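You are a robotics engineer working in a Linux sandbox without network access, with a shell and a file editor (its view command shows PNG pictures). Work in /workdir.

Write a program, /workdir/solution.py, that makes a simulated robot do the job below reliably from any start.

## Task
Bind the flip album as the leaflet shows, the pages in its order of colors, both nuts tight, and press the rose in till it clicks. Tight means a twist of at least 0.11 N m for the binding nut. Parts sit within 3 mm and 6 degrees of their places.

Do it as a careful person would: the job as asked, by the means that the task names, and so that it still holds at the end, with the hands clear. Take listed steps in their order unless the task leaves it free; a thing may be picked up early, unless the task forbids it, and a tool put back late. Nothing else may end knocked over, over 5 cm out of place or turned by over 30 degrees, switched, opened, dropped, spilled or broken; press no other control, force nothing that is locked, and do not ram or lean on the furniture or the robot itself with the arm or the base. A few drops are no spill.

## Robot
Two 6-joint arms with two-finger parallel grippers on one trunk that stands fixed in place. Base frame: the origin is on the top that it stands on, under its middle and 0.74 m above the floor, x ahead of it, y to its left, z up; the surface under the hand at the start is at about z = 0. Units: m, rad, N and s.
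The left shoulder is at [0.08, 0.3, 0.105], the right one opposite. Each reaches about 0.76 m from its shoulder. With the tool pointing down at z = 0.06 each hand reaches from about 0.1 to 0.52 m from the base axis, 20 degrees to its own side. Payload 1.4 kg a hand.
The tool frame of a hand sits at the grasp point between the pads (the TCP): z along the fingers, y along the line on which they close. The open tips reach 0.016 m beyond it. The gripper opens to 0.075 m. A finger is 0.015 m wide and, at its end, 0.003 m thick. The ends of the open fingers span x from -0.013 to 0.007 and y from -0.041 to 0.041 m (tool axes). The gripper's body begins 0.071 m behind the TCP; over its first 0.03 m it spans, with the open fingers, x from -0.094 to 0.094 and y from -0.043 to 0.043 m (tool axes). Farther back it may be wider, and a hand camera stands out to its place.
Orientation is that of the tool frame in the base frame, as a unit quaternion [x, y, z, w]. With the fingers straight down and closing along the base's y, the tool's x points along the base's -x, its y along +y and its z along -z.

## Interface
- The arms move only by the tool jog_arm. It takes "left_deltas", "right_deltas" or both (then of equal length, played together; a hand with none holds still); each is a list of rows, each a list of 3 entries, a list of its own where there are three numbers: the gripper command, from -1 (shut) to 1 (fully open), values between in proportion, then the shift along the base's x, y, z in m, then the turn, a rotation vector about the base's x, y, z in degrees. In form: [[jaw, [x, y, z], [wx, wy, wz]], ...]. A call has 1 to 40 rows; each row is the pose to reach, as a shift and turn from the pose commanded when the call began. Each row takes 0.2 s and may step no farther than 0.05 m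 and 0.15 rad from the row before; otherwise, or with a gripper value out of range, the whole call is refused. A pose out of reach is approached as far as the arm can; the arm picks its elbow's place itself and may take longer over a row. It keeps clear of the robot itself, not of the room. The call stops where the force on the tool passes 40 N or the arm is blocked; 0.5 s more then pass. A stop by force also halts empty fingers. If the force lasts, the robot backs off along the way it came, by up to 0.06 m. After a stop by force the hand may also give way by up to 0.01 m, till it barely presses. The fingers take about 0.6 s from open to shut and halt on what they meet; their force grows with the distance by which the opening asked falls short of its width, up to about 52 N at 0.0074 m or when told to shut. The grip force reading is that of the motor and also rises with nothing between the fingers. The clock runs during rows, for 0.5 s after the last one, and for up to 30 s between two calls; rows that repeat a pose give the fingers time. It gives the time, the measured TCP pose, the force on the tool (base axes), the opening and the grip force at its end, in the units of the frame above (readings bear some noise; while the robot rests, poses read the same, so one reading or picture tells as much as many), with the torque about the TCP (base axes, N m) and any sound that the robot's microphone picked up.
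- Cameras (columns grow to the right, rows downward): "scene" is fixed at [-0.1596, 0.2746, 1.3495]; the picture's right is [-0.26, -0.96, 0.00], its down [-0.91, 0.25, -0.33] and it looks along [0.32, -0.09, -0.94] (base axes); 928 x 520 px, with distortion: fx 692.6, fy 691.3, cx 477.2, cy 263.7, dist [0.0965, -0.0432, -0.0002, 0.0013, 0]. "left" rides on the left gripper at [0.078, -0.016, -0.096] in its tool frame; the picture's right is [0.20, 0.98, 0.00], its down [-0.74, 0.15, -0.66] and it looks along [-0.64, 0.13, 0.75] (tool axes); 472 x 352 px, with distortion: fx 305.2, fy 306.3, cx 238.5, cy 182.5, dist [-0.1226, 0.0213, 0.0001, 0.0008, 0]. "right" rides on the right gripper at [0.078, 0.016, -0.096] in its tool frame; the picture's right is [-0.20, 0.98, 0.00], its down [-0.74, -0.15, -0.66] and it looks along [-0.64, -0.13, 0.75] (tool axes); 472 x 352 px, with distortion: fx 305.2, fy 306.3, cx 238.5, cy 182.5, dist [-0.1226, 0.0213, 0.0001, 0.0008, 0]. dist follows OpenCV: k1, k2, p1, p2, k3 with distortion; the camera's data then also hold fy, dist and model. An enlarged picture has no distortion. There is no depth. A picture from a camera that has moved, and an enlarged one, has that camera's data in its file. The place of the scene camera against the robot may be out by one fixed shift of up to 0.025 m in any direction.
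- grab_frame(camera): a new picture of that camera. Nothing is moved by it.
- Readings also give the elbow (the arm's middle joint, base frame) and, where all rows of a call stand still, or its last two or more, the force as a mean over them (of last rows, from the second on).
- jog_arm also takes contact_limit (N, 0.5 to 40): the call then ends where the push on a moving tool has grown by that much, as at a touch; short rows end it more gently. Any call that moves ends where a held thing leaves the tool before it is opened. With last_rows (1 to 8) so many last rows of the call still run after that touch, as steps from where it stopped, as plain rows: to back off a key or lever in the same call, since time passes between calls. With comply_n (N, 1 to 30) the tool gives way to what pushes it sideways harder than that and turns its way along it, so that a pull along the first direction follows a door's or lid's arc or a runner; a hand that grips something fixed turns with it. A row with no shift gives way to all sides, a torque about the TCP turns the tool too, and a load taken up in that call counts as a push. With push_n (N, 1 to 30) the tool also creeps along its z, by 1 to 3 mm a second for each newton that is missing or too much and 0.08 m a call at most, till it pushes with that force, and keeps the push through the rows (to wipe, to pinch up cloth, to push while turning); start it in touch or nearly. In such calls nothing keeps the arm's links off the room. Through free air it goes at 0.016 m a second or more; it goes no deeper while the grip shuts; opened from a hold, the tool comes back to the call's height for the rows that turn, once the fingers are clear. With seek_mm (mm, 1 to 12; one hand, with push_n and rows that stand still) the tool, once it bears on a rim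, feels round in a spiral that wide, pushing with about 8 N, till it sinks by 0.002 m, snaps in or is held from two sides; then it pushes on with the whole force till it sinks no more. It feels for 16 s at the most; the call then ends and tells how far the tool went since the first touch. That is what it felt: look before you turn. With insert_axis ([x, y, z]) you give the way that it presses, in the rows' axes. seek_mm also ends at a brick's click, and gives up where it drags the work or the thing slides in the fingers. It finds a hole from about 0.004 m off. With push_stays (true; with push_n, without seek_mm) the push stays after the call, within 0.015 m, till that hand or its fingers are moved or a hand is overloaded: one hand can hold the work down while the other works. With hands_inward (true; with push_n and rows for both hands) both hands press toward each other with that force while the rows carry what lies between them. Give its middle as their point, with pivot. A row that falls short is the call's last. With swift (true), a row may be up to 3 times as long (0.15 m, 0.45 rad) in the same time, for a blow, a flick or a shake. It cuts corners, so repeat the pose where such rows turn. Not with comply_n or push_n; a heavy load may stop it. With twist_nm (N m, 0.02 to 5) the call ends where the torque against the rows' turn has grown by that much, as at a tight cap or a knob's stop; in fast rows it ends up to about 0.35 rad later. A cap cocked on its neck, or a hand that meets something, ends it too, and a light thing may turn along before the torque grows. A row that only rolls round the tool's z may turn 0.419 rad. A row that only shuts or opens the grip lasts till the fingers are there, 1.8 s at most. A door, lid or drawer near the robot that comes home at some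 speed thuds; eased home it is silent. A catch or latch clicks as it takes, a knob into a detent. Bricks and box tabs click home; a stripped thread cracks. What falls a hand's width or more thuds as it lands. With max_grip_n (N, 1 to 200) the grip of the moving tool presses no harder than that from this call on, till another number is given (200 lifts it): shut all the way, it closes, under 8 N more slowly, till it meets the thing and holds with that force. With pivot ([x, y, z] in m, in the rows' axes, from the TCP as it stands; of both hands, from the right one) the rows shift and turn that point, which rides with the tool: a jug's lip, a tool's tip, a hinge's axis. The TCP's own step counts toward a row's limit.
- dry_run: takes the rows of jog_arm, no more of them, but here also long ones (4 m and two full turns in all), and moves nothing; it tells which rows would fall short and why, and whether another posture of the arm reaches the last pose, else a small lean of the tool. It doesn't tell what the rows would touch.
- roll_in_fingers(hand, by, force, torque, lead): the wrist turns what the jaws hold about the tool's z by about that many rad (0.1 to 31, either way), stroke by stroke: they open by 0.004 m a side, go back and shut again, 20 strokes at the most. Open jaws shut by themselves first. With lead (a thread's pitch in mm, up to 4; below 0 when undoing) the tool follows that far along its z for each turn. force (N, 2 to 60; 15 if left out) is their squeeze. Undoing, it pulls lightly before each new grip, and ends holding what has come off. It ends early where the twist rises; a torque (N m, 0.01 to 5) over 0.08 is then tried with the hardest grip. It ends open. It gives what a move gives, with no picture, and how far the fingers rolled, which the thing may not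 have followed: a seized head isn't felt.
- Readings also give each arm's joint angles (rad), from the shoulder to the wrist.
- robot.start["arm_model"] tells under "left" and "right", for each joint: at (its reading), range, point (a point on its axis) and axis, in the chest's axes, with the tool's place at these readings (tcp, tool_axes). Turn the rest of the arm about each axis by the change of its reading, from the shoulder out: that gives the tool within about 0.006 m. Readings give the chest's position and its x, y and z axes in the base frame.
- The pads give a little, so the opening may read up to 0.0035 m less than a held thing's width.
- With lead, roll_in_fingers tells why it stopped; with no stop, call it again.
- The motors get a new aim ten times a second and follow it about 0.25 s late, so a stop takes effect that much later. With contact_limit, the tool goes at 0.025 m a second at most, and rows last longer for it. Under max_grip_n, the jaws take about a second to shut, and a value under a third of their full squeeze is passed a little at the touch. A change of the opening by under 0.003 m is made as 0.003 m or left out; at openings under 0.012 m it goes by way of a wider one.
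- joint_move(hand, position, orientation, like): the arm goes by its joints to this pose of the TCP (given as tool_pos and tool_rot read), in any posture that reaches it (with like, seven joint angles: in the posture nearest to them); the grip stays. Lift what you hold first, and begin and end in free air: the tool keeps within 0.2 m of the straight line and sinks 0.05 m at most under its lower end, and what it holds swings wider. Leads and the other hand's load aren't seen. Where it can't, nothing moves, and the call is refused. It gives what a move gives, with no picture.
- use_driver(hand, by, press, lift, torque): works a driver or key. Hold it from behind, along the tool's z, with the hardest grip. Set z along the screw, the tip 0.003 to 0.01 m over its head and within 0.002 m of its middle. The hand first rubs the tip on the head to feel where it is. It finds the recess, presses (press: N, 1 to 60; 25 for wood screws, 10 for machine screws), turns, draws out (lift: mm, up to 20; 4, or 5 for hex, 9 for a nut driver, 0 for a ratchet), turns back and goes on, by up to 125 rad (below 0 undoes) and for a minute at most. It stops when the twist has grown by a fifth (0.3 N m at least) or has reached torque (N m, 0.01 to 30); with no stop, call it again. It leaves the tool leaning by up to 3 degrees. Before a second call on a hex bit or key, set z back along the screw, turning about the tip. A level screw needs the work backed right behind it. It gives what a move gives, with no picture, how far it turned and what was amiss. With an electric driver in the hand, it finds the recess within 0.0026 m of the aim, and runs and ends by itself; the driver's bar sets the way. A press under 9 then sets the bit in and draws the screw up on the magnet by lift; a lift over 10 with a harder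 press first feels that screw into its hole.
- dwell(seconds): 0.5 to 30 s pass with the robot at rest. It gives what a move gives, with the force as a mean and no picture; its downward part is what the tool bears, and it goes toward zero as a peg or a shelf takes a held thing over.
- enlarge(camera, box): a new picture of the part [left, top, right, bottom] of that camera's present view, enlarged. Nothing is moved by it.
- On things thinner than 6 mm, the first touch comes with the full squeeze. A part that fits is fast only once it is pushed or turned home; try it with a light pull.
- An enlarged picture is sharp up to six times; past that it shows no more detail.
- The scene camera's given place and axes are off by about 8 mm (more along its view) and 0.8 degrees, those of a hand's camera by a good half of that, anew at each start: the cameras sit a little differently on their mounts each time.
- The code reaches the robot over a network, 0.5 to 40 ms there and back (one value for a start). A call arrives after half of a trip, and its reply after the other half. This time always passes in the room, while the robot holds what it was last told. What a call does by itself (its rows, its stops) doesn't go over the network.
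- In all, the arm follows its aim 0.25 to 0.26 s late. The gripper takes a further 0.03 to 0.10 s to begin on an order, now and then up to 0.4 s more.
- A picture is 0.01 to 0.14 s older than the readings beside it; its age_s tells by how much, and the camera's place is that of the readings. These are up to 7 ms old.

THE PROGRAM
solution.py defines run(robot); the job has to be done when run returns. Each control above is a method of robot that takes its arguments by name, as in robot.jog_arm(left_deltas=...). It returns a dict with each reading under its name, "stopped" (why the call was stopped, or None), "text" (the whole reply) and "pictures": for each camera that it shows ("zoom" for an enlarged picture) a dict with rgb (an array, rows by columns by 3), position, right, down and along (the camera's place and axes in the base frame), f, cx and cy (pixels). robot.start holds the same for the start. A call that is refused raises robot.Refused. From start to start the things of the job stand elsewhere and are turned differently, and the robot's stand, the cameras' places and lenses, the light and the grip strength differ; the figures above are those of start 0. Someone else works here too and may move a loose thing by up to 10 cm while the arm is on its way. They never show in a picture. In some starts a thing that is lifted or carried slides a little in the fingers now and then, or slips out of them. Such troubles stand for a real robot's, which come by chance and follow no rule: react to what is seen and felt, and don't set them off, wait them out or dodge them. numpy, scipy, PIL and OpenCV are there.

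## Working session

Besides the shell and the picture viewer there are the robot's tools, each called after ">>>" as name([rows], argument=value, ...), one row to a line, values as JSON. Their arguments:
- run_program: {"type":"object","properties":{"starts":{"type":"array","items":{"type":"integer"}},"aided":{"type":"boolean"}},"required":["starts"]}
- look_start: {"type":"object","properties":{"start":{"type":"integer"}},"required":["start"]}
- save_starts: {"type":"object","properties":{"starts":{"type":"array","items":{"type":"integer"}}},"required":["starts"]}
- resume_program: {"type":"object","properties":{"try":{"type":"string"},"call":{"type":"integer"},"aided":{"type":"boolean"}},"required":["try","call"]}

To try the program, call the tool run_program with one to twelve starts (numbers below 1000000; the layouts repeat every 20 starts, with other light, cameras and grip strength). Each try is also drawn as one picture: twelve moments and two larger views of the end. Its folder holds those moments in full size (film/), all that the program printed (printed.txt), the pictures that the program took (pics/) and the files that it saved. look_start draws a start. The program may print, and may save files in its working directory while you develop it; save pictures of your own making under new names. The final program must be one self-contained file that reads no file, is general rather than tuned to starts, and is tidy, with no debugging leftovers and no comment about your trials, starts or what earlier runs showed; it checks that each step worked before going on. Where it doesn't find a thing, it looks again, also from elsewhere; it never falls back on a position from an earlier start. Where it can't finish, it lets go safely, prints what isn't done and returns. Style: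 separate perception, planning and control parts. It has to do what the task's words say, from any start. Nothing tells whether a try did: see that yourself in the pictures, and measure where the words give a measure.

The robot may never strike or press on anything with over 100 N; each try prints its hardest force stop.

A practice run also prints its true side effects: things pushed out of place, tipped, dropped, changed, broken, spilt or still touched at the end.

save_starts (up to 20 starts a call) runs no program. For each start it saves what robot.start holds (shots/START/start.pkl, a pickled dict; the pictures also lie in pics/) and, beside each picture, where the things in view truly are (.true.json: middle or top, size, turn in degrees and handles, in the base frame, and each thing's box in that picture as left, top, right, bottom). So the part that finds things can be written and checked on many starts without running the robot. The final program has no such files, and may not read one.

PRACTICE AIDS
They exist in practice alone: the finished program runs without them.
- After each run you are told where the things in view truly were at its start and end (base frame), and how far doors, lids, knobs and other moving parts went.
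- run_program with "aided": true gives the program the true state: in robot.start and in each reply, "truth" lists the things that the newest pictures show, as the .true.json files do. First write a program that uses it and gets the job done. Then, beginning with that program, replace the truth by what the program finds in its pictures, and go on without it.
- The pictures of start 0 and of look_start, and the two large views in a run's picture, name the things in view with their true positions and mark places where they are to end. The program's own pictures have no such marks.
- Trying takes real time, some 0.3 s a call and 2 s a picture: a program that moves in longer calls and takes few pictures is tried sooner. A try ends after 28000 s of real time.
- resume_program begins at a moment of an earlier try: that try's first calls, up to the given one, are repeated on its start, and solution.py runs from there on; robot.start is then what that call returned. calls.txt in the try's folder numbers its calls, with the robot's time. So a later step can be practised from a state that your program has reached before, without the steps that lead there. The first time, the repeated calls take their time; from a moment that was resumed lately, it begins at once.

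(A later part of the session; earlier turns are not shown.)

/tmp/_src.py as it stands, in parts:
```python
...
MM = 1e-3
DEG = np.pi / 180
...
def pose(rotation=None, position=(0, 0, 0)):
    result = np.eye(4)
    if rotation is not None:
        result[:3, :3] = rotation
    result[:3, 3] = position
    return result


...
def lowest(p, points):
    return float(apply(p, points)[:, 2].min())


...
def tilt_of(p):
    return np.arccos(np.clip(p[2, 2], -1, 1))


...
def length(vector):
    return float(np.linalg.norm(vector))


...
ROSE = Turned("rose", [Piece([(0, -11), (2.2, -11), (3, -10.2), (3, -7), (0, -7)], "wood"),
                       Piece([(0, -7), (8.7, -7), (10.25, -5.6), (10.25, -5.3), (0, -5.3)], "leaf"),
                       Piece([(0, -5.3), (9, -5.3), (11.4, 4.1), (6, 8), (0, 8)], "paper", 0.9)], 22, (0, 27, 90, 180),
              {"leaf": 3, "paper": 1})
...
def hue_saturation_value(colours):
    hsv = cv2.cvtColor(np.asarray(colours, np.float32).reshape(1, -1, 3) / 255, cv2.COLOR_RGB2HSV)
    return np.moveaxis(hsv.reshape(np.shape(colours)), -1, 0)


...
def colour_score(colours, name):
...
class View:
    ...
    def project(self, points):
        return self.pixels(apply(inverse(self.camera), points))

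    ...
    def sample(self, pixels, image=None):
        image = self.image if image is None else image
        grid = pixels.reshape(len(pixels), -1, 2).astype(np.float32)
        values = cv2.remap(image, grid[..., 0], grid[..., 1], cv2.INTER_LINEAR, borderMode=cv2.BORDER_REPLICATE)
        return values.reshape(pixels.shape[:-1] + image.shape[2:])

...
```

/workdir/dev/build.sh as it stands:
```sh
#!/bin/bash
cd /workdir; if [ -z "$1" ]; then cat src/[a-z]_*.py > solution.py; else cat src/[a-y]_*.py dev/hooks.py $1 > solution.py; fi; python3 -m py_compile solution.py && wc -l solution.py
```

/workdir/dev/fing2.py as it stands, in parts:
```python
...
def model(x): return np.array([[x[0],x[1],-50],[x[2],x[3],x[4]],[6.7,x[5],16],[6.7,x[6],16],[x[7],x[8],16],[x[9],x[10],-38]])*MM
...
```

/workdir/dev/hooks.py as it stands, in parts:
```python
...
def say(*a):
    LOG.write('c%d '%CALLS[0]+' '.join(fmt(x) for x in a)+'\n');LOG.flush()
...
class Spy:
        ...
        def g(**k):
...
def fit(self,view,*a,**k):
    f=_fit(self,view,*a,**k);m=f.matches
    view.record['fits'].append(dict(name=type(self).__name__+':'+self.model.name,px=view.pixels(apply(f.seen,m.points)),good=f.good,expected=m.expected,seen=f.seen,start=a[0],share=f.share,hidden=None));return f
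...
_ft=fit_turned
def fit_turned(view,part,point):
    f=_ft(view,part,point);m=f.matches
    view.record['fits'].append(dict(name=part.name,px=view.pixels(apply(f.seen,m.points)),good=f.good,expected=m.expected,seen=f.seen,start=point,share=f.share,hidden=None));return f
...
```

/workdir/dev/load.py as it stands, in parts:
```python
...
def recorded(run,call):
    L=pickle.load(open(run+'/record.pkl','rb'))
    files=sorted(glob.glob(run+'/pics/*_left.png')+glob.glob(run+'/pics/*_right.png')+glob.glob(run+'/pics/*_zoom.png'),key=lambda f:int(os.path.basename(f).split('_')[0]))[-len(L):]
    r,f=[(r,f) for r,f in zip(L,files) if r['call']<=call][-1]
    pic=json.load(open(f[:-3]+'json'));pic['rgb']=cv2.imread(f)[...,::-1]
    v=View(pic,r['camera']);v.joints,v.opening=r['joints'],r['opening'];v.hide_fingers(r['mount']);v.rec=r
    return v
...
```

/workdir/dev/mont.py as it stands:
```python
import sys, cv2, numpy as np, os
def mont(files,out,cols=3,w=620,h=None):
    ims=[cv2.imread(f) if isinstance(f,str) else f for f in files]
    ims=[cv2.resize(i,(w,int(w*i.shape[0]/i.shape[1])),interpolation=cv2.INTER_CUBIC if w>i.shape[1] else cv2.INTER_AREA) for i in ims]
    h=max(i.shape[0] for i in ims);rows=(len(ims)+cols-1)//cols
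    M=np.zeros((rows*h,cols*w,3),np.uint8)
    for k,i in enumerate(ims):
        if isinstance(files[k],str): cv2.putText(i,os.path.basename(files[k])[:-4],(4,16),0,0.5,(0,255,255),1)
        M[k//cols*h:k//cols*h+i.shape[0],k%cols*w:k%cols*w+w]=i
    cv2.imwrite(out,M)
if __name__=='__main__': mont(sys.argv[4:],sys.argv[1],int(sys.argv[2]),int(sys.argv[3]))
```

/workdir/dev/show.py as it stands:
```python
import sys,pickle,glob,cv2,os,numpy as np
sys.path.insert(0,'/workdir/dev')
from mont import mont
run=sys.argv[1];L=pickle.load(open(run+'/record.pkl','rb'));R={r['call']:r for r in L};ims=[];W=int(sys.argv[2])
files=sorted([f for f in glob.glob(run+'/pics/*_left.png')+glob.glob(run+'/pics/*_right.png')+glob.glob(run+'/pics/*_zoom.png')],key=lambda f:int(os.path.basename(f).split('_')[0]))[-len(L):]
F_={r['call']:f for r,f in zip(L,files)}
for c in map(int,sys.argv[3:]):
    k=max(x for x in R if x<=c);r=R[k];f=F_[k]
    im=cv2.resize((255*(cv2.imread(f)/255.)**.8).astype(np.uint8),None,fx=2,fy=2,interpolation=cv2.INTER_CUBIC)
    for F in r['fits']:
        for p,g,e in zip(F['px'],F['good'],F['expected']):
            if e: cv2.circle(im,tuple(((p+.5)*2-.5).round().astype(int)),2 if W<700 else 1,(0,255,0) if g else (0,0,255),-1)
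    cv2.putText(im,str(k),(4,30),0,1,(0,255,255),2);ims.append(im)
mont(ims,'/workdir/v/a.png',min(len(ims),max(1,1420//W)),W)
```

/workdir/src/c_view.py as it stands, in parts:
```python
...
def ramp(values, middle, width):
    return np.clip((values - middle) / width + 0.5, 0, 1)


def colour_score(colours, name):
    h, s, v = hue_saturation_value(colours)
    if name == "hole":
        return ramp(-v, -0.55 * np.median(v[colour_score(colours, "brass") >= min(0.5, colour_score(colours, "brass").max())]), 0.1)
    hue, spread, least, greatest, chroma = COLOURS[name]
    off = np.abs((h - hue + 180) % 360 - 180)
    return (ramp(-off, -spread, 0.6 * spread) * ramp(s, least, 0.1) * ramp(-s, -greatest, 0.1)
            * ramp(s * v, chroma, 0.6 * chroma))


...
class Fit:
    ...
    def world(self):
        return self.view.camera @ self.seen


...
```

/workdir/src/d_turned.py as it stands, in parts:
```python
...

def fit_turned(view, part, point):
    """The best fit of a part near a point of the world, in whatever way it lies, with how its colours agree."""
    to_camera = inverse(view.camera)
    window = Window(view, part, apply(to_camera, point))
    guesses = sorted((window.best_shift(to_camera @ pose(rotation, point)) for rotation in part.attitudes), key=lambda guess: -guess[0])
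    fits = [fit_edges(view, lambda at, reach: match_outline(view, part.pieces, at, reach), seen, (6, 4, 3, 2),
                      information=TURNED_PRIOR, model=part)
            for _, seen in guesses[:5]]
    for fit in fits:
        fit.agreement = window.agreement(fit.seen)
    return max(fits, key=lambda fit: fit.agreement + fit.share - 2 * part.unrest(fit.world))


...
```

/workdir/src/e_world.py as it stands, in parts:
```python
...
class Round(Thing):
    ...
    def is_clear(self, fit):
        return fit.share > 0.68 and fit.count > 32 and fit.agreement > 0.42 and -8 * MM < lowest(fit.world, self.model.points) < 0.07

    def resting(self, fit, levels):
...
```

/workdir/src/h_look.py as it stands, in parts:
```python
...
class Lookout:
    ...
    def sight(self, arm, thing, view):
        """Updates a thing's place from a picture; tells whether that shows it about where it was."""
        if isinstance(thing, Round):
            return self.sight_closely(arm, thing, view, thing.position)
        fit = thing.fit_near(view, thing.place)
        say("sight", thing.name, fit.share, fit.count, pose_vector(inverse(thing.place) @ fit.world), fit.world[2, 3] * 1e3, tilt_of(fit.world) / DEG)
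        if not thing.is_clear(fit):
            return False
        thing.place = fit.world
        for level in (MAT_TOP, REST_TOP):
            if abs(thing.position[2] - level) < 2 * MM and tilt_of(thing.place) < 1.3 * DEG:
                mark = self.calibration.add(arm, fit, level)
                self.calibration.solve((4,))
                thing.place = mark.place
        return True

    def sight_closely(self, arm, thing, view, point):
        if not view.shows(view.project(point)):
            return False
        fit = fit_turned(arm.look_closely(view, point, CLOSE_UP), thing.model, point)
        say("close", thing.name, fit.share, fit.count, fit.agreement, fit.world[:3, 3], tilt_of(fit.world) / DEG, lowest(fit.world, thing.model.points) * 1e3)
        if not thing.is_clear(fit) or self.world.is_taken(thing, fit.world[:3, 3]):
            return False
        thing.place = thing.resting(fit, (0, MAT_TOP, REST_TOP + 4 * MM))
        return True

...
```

```bash
cd /workdir && grep -v '^ ' runs/024_start3/log.txt | cut -c1-150 | head -70
```

```text
c71 close nut 0.9885 55 0.8333 [0.2761 -0.1574 0.0181] 1.071 4.938
c76 close nut 0.9552 53 0.793 [0.1929 -0.1753 0.0197] 1.004 6.596
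c82 close rose 0.4145 21 0.2267 [0.3333 0.408 0.0036] 22.5 -7.404
c83 close rose 0.35 18 0.4052 [0.3361 0.3508 -0.0014] 28.62 -12.06
c87 close rose 0.8438 27 0.7475 [0.3322 0.4447 0.0125] 28.64 1.801
c88 close rose 0.3253 17 0.354 [0.3308 0.4062 0.0047] 27.46 -6.033
c92 close rose 0.9112 50 0.6888 [0.3298 0.4396 0.0188] 4.201 7.676
c92 == checkpoint surveyed
c99 close rose 0.9444 45 0.383 [0.3285 0.4409 0.0178] 0.4437 6.741
c100 close rose 0.9583 47 0.4025 [0.3285 0.441 0.0179] 1.622 6.85
c101 close rose 0.375 23 0.4608 [0.3248 0.4026 0.0192] 29.67 8.612
c105 close rose 0.9444 47 0.6931 [0.3289 0.4398 0.0173] 4.571 6.199
c109 close rose 0.9722 47 0.4377 [0.3283 0.4407 0.018] 0.8553 7.004
c113 close rose 0.125 4 0.293 [0.3471 0.4413 0.0139] 27.05 3.108
c114 close rose 0.55 21 0.425 [0.3231 0.4008 0.017] 27.72 6.196
c118 close rose 0.9389 48 0.7165 [0.3292 0.4397 0.0182] 3.48 7.079
c122 close rose 0.9028 44 0.1281 [0.3282 0.4407 0.018] 0.1124 6.982
c126 close rose 0.8717 47 0.6651 [0.3292 0.4391 0.0189] 1.345 7.855
c130 close rose 0.8833 44 0.1437 [0.3284 0.4411 0.0175] 1.056 6.437
c131 close rose 0.3455 17 0.4831 [0.3253 0.4025 0.0187] 28.38 8.013
c135 close rose 0.9583 48 0.7027 [0.3294 0.4399 0.0173] 3.832 6.202
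c139 close rose 0.0625 2 -0.002413 [0.3442 0.4357 0.0146] 27.43 3.776
c140 close rose 0.4167 19 0.5576 [0.3238 0.4017 0.0151] 6.318 3.901
c144 close rose 0.8917 46 0.7162 [0.3289 0.4393 0.0191] 4.818 7.913
c148 close rose 0.02174 3 -0.07256 [0.3471 0.4409 0.0172] 90.05 5.826
c149 close rose 0.3187 16 0.4647 [0.3247 0.4029 0.0156] 27.14 4.843
c153 close rose 0.9583 48 0.7326 [0.3294 0.44 0.0177] 4.679 6.596
c157 close rose 0.125 4 0.2654 [0.3475 0.4406 0.0147] 26.98 3.941
c158 close rose 0.5 15 0.5337 [0.3229 0.4023 0.0151] 31.39 4.53
c162 close rose 0.9389 48 0.7054 [0.3293 0.4396 0.0182] 3.817 7.126
c162 Traceback (most recent call last):
sol.Unfinished: could not pick up the rose
```

```bash
cd /workdir && python3 dev/show.py runs/024_start3 470 92 99 109 122 139 148
```

```text
(no output)
```

View /workdir/v/a.png

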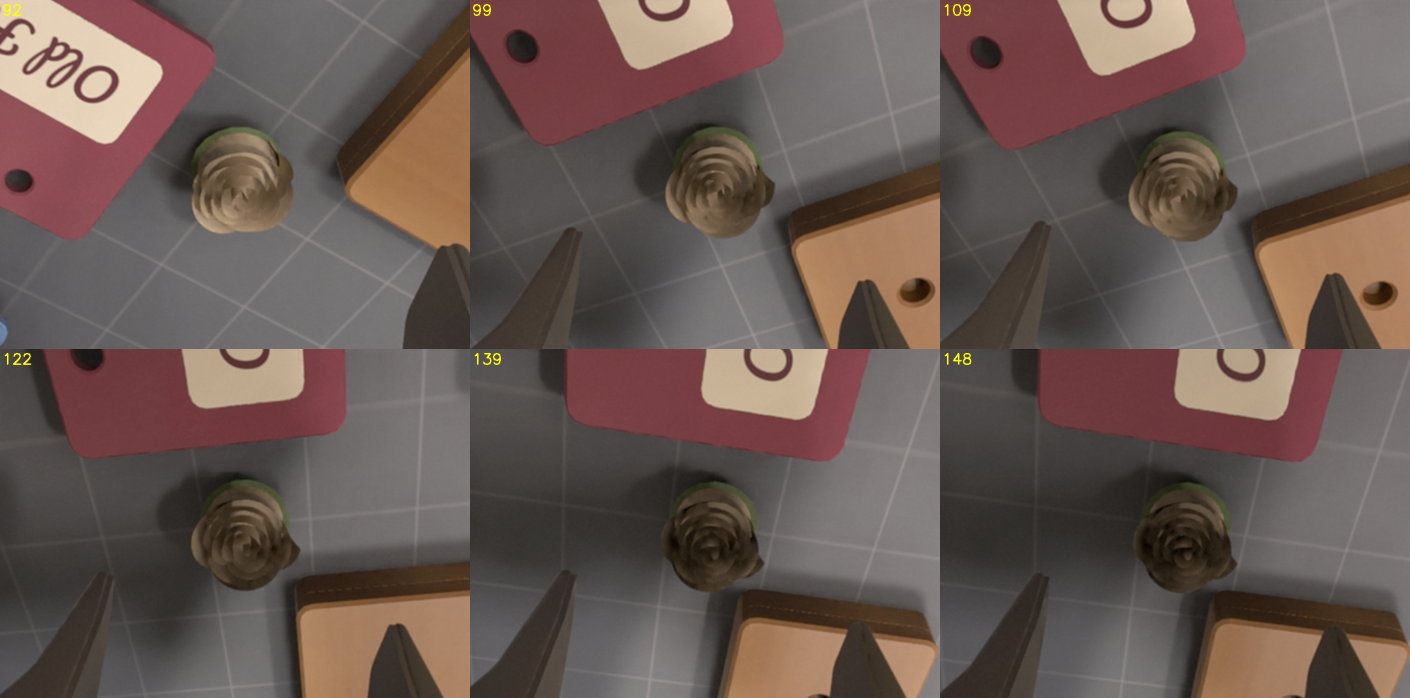

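```bash
cd /workdir && cat > dev/t15.py <<'E'
from load import *
import sys
for c in (92,99,122,139,148):
    v=recorded('runs/024_start3',c)
    P=np.array([0.3285,0.4409,0.019]);px=v.project(P);g=(np.mgrid[-25:26:3,-25:26:3].T.reshape(-1,2)+px)
    h,s,val=hue_saturation_value(v.sample(g[:,None])[:,0])
    print(c,[np.percentile(x,[10,50,90]).round(2) for x in (h,s,val)], colour_score(v.sample(g[:,None])[:,0],'paper').mean())
    blk=v.sample(np.array([[[455,250],[440,320],[420,300]]],float))[0];print('   block',np.array(hue_saturation_value(blk)).T)
E
cd dev && python3 t15.py 2>&1 | tail -30 || true; cd .. && python3 - <<'E'
import os;os.chdir('/workdir');import sys;sys.path.insert(0,'dev');exec(open('dev/t15.py').read())
E
```

```text
Traceback (most recent call last):
  File "/workdir/dev/t15.py", line 4, in <module>
    v=recorded('runs/024_start3',c)
  File "/workdir/dev/load.py", line 46, in recorded
    L=pickle.load(open(run+'/record.pkl','rb'))
                  ~~~~^^^^^^^^^^^^^^^^^^^^^^^^
FileNotFoundError: [Errno 2] No such file or directory: 'runs/024_start3/record.pkl'
92 [array([29.29, 30.28, 31.43]), array([0.36, 0.44, 0.5 ]), array([0.29, 0.39, 0.52])] 0.92059475
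   block [[25.71  0.28  0.2 ]
 [16.36  0.27  0.16]
 [20.    0.28  0.17]]
99 [array([29.52, 30.65, 31.84]), array([0.4 , 0.48, 0.58]), array([0.18, 0.26, 0.39])] 0.6678505
   block [[23.38  0.48  0.62]
 [24.71  0.53  0.62]
 [24.15  0.53  0.6 ]]
122 [array([29.29, 30.79, 32.52]), array([0.42, 0.51, 0.61]), array([0.13, 0.2 , 0.31])] 0.5424223
   block [[25.71  0.46  0.6 ]
 [23.51  0.48  0.61]
 [24.18  0.44  0.6 ]]
139 [array([29.45, 31.29, 33.35]), array([0.46, 0.57, 0.7 ]), array([0.08, 0.12, 0.2 ])] 0.30827257
   block [[ 0.    0.05  0.37]
 [24.94  0.44  0.68]
 [23.51  0.44  0.67]]
148 [array([27.95, 31.39, 34.05]), array([0.47, 0.58, 0.74]), array([0.06, 0.11, 0.18])] 0.25887814
   block [[ 0.    0.05  0.31]
 [24.71  0.44  0.61]
 [24.18  0.44  0.6 ]]
```

```bash
cd /workdir && python3 - <<'E'
import re
def sub(path,a,b,n=1):
    s=open(path).read();assert s.count(a)>=1,(path,a);assert n!=1 or s.count(a)==1,(path,a,s.count(a));open(path,'w').write(s.replace(a,b))
sub('src/c_view.py','''    off = np.abs((h - hue + 180) % 360 - 180)
    return (ramp(-off, -spread, 0.6 * spread) * ramp(s, least, 0.1) * ramp(-s, -greatest, 0.1)
''','''    off, shade = np.abs((h - hue + 180) % 360 - 180), np.maximum(1 - v / 0.4, 0)
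    return (ramp(-off, -spread, 0.6 * spread) * ramp(s, least, 0.1) * ramp(-s, -greatest - 0.25 * shade, 0.1)
''')
sub('src/d_turned.py','''def fit_turned(view, part, point):
    """The best fit of a part near a point of the world, in whatever way it lies, with how its colours agree."""''','''def fit_turned(view, part, point, known=()):
    """The best fit of a part near a point of the world, in whatever way it lies, with how its colours agree.

    Known poses are tried besides the likeliest ones.
    """''')
sub('src/d_turned.py','''            for _, seen in guesses[:5]]''','''            for seen in [seen for _, seen in guesses[:5]] + [to_camera @ place for place in known]]''')
sub('src/e_world.py','''        return fit.share > 0.68 and fit.count > 32 and fit.agreement > 0.42 and -8 * MM < lowest(fit.world, self.model.points) < 0.07
''','''        as_before = fit.share > 0.8 and length((fit.world[:3, 3] - self.position)[:2]) < 3 * MM
        return (fit.share > 0.68 and fit.count > 32 and (fit.agreement > 0.42 or as_before)
                and -8 * MM < lowest(fit.world, self.model.points) < 0.07)
''')
sub('src/h_look.py','''            return self.sight_closely(arm, thing, view, thing.position)''','''            return self.sight_closely(arm, thing, view, thing.position, [thing.place])''')
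sub('src/h_look.py','''    def sight_closely(self, arm, thing, view, point):''','''    def sight_closely(self, arm, thing, view, point, known=()):''')
sub('src/h_look.py','''thing.model, point)
        say("close"''','''thing.model, point, known)
        say("close"''')
sub('dev/hooks.py','''def fit_turned(view,part,point):
    f=_ft(view,part,point);''','''def fit_turned(view,part,point,known=()):
    f=_ft(view,part,point,known);''')
E
cat > dev/t15.py <<'E'
from load import *
for c in (82,87,92,99,109,113,122,130,139,148,157):
    v=recorded('runs/024_start3',c)
    P=np.array([0.3295,0.4399,0.018])
    for known in ((),[pose(None,P)]):
        f=fit_turned(v,ROSE,P,known);print(c,'%.2f %d %.2f'%(f.share,f.count,f.agreement),f.world[:3,3]*1e3,'%.1f'%(tilt_of(f.world)/DEG),end=' | ')
    print()
E
python3 dev/t15.py; cat dev/t13.py | head -30
```

```text
82 0.94 43 0.60 [328.61 441.15  18.83] 4.5 | 82 0.94 43 0.60 [328.61 441.15  18.83] 4.5 | 
87 0.81 26 0.84 [331.47 443.86  14.37] 28.0 | 87 0.81 26 0.84 [331.47 443.86  14.37] 28.0 | 
92 0.94 51 0.77 [330.14 439.99  17.91] 4.2 | 92 0.94 51 0.77 [330.14 439.99  17.91] 4.2 | 
99 0.90 44 0.72 [328.53 441.12  17.31] 0.6 | 99 0.90 44 0.72 [328.53 441.14  17.28] 0.7 | 
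109 0.89 45 0.72 [328.45 441.1   17.17] 0.9 | 109 0.91 46 0.72 [328.42 441.06  17.26] 0.9 | 
113 0.82 41 0.57 [328.11 440.89  16.67] 5.0 | 113 0.82 41 0.57 [328.11 440.89  16.67] 5.0 | 
122 0.90 47 0.64 [328.19 440.8   17.81] 0.3 | 122 0.90 47 0.64 [328.19 440.8   17.81] 0.3 | 
130 0.89 44 0.65 [328.37 441.12  17.48] 1.1 | 130 0.89 45 0.64 [328.35 441.14  17.41] 0.7 | 
139 0.86 42 0.58 [328.07 440.91  17.44] 0.7 | 139 0.86 42 0.58 [328.07 440.91  17.44] 0.7 | 
148 0.83 40 0.56 [328.02 441.26  16.9 ] 1.3 | 148 0.83 40 0.56 [328.02 441.26  16.9 ] 1.3 | 
157 0.87 43 0.56 [328.25 440.5   17.88] 1.1 | 157 0.87 43 0.56 [328.25 440.5   17.88] 1.1 | 
from load import *
def rank(views,part):
    C=[]
    for v in views:
        for s,P in blobs(v,part,5):
            for c in C:
                if length(c[1]-P)<.02: c[2].append(s);break
            else: C.append([0,P,[s]])
    for c in C: c[0]=max(c[2])
    return sorted(C,key=lambda c:-c[0])
sets=[]
for run in sorted(glob.glob('runs/009_*')):
    D,arms,views=calibrated(run);sets.append((run,views[:19],[(t['name'],apply(D['G'],t['centre'])) for t in D['truth']]))
for run,views,T in sets:
    for part in (NUT,ROSE):
        t0=time.time();C=rank(views,part);line=''
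        for c in C[:7]:
            n,P=min(T,key=lambda t:length(t[1][:2]-c[1][:2]));d=length(P[:2]-c[1][:2])
            line+=' %s%.2f/%d'%('*' if part.name in n and 'holder' not in n and d<.025 else '(%d,%d)'%tuple(c[1][:2]*100),c[0],len(c[2]))
        print(run[14:],part.name,line,'%.1fs'%(time.time()-t0))
```

```bash
cd /workdir && cat dev/t14.py | head -20; timeout 500 python3 dev/t14.py | cut -c1-200
```

```text
from load import *
for run in sorted(glob.glob('runs/009_*')):
    D,arms,views=calibrated(run);T=[(t['name'],apply(D['G'],t['centre'])) for t in D['truth']]
    for part in (NUT,ROSE):
        C=[];t0=time.time()
        for v in views[:19]:
            for s,P in blobs(v,part,4):
                if s<.5: continue
                f=fit_turned(v,part,P);n,Q=min(T,key=lambda t:length(t[1][:2]-P[:2]));good=part.name in n and 'holder' not in n and length(Q[:2]-P[:2])<.025
                C.append((good,s,f.agreement,f.share,f.world[2,3]*1e3))
        C=np.array(C);g=C[:,0]>0;sc=C[:,1]+C[:,2]+.5*C[:,3]-np.maximum(np.abs(C[:,4]-20)-20,0)*.02
        print(run[14:],part.name,'true',np.sort(sc[g])[::-1][:6],'agree',np.sort(C[g,2])[::-1][:3],'false',np.sort(sc[~g])[::-1][:3],np.sort(C[~g,2])[::-1][:2],len(C),'%.0fs'%(time.time()-t0))
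0 nut true [1.97  1.889 1.816 1.749 1.69  1.601] agree [0.762 0.75  0.668] false [1.544 1.542 1.48 ] [0.516 0.469] 11 2s
0 rose true [1.965 1.904 1.53  1.346] agree [0.869 0.868 0.59 ] false [1.345 1.182 1.178] [0.505 0.471] 32 6s
11 nut true [1.955 1.851 1.812] agree [0.787 0.753 0.655] false [1.605 1.563 1.483] [0.672 0.524] 17 3s
11 rose true [1.842 1.726 1.669] agree [0.754 0.699 0.605] false [1.333 1.249 1.235] [0.528 0.523] 34 7s
13 nut true [1.952 1.94  1.911 1.906 1.798] agree [0.759 0.759 0.734] false [1.465 1.375 1.354] [0.492 0.486] 25 5s
13 rose true [1.657 1.451 1.271 1.198] agree [0.486 0.467 0.331] false [1.283 1.114 1.094] [0.42  0.412] 26 5s
14 nut true [2.072 2.009 1.918 1.895 1.874] agree [0.823 0.798 0.785] false [1.425 1.414 1.406] [0.731 0.486] 17 3s
14 rose true [1.778 1.75  1.681 1.385 1.108] agree [0.738 0.652 0.636] false [1.55  1.495 1.295] [0.692 0.494] 35 7s
18 nut true [1.954 1.932 1.905 1.885 1.855 1.539] agree [0.77  0.756 0.755] false [1.451 1.414 1.282] [0.585 0.49 ] 18 4s
18 rose true [] agree [] false [1.369 1.25  1.186] [0.651 0.465] 32 7s
2 nut true [1.958 1.955 1.935 1.921 1.904 1.88 ] agree [0.774 0.771 0.727] false [1.512 1.432 1.422] [0.64  0.628] 29 5s
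2 rose true [1.896 1.614 1.315] agree [0.725 0.48  0.384] false [1.397 1.239 1.116] [0.617 0.384] 26 5s
4 nut true [1.904 1.828 1.782] agree [0.71  0.697 0.689] false [1.624 1.544 1.541] [0.528 0.519] 19 3s
4 rose true [1.831 1.741 1.552 1.296 1.255] agree [0.762 0.584 0.508] false [1.226 1.16  1.158] [0.567 0.5  ] 35 7s
5 nut true [1.954 1.925 1.921 1.911 1.91  1.904] agree [0.772 0.77  0.761] false [1.52  1.501 1.455] [0.625 0.598] 29 5s
5 rose true [1.664 1.543 1.167] agree [0.488 0.424 0.38 ] false [1.471 1.223 1.183] [0.662 0.43 ] 25 5s
6 nut true [2.012 1.729 1.599] agree [0.892 0.573 0.525] false [1.654 1.574 1.54 ] [0.57 0.5 ] 13 3s
6 rose true [1.766 1.625 1.268] agree [0.729 0.567 0.362] false [1.185 1.176 1.142] [0.548 0.462] 34 7s
9 nut true [1.925 1.878 1.871 1.695 1.682] agree [0.729 0.727 0.698] false [1.48  1.46  1.419] [0.515 0.504] 11 3s
9 rose true [1.864 1.785 1.683 1.615] agree [0.77  0.723 0.647] false [1.148 1.075 1.071] [0.379 0.291] 31 6s
```

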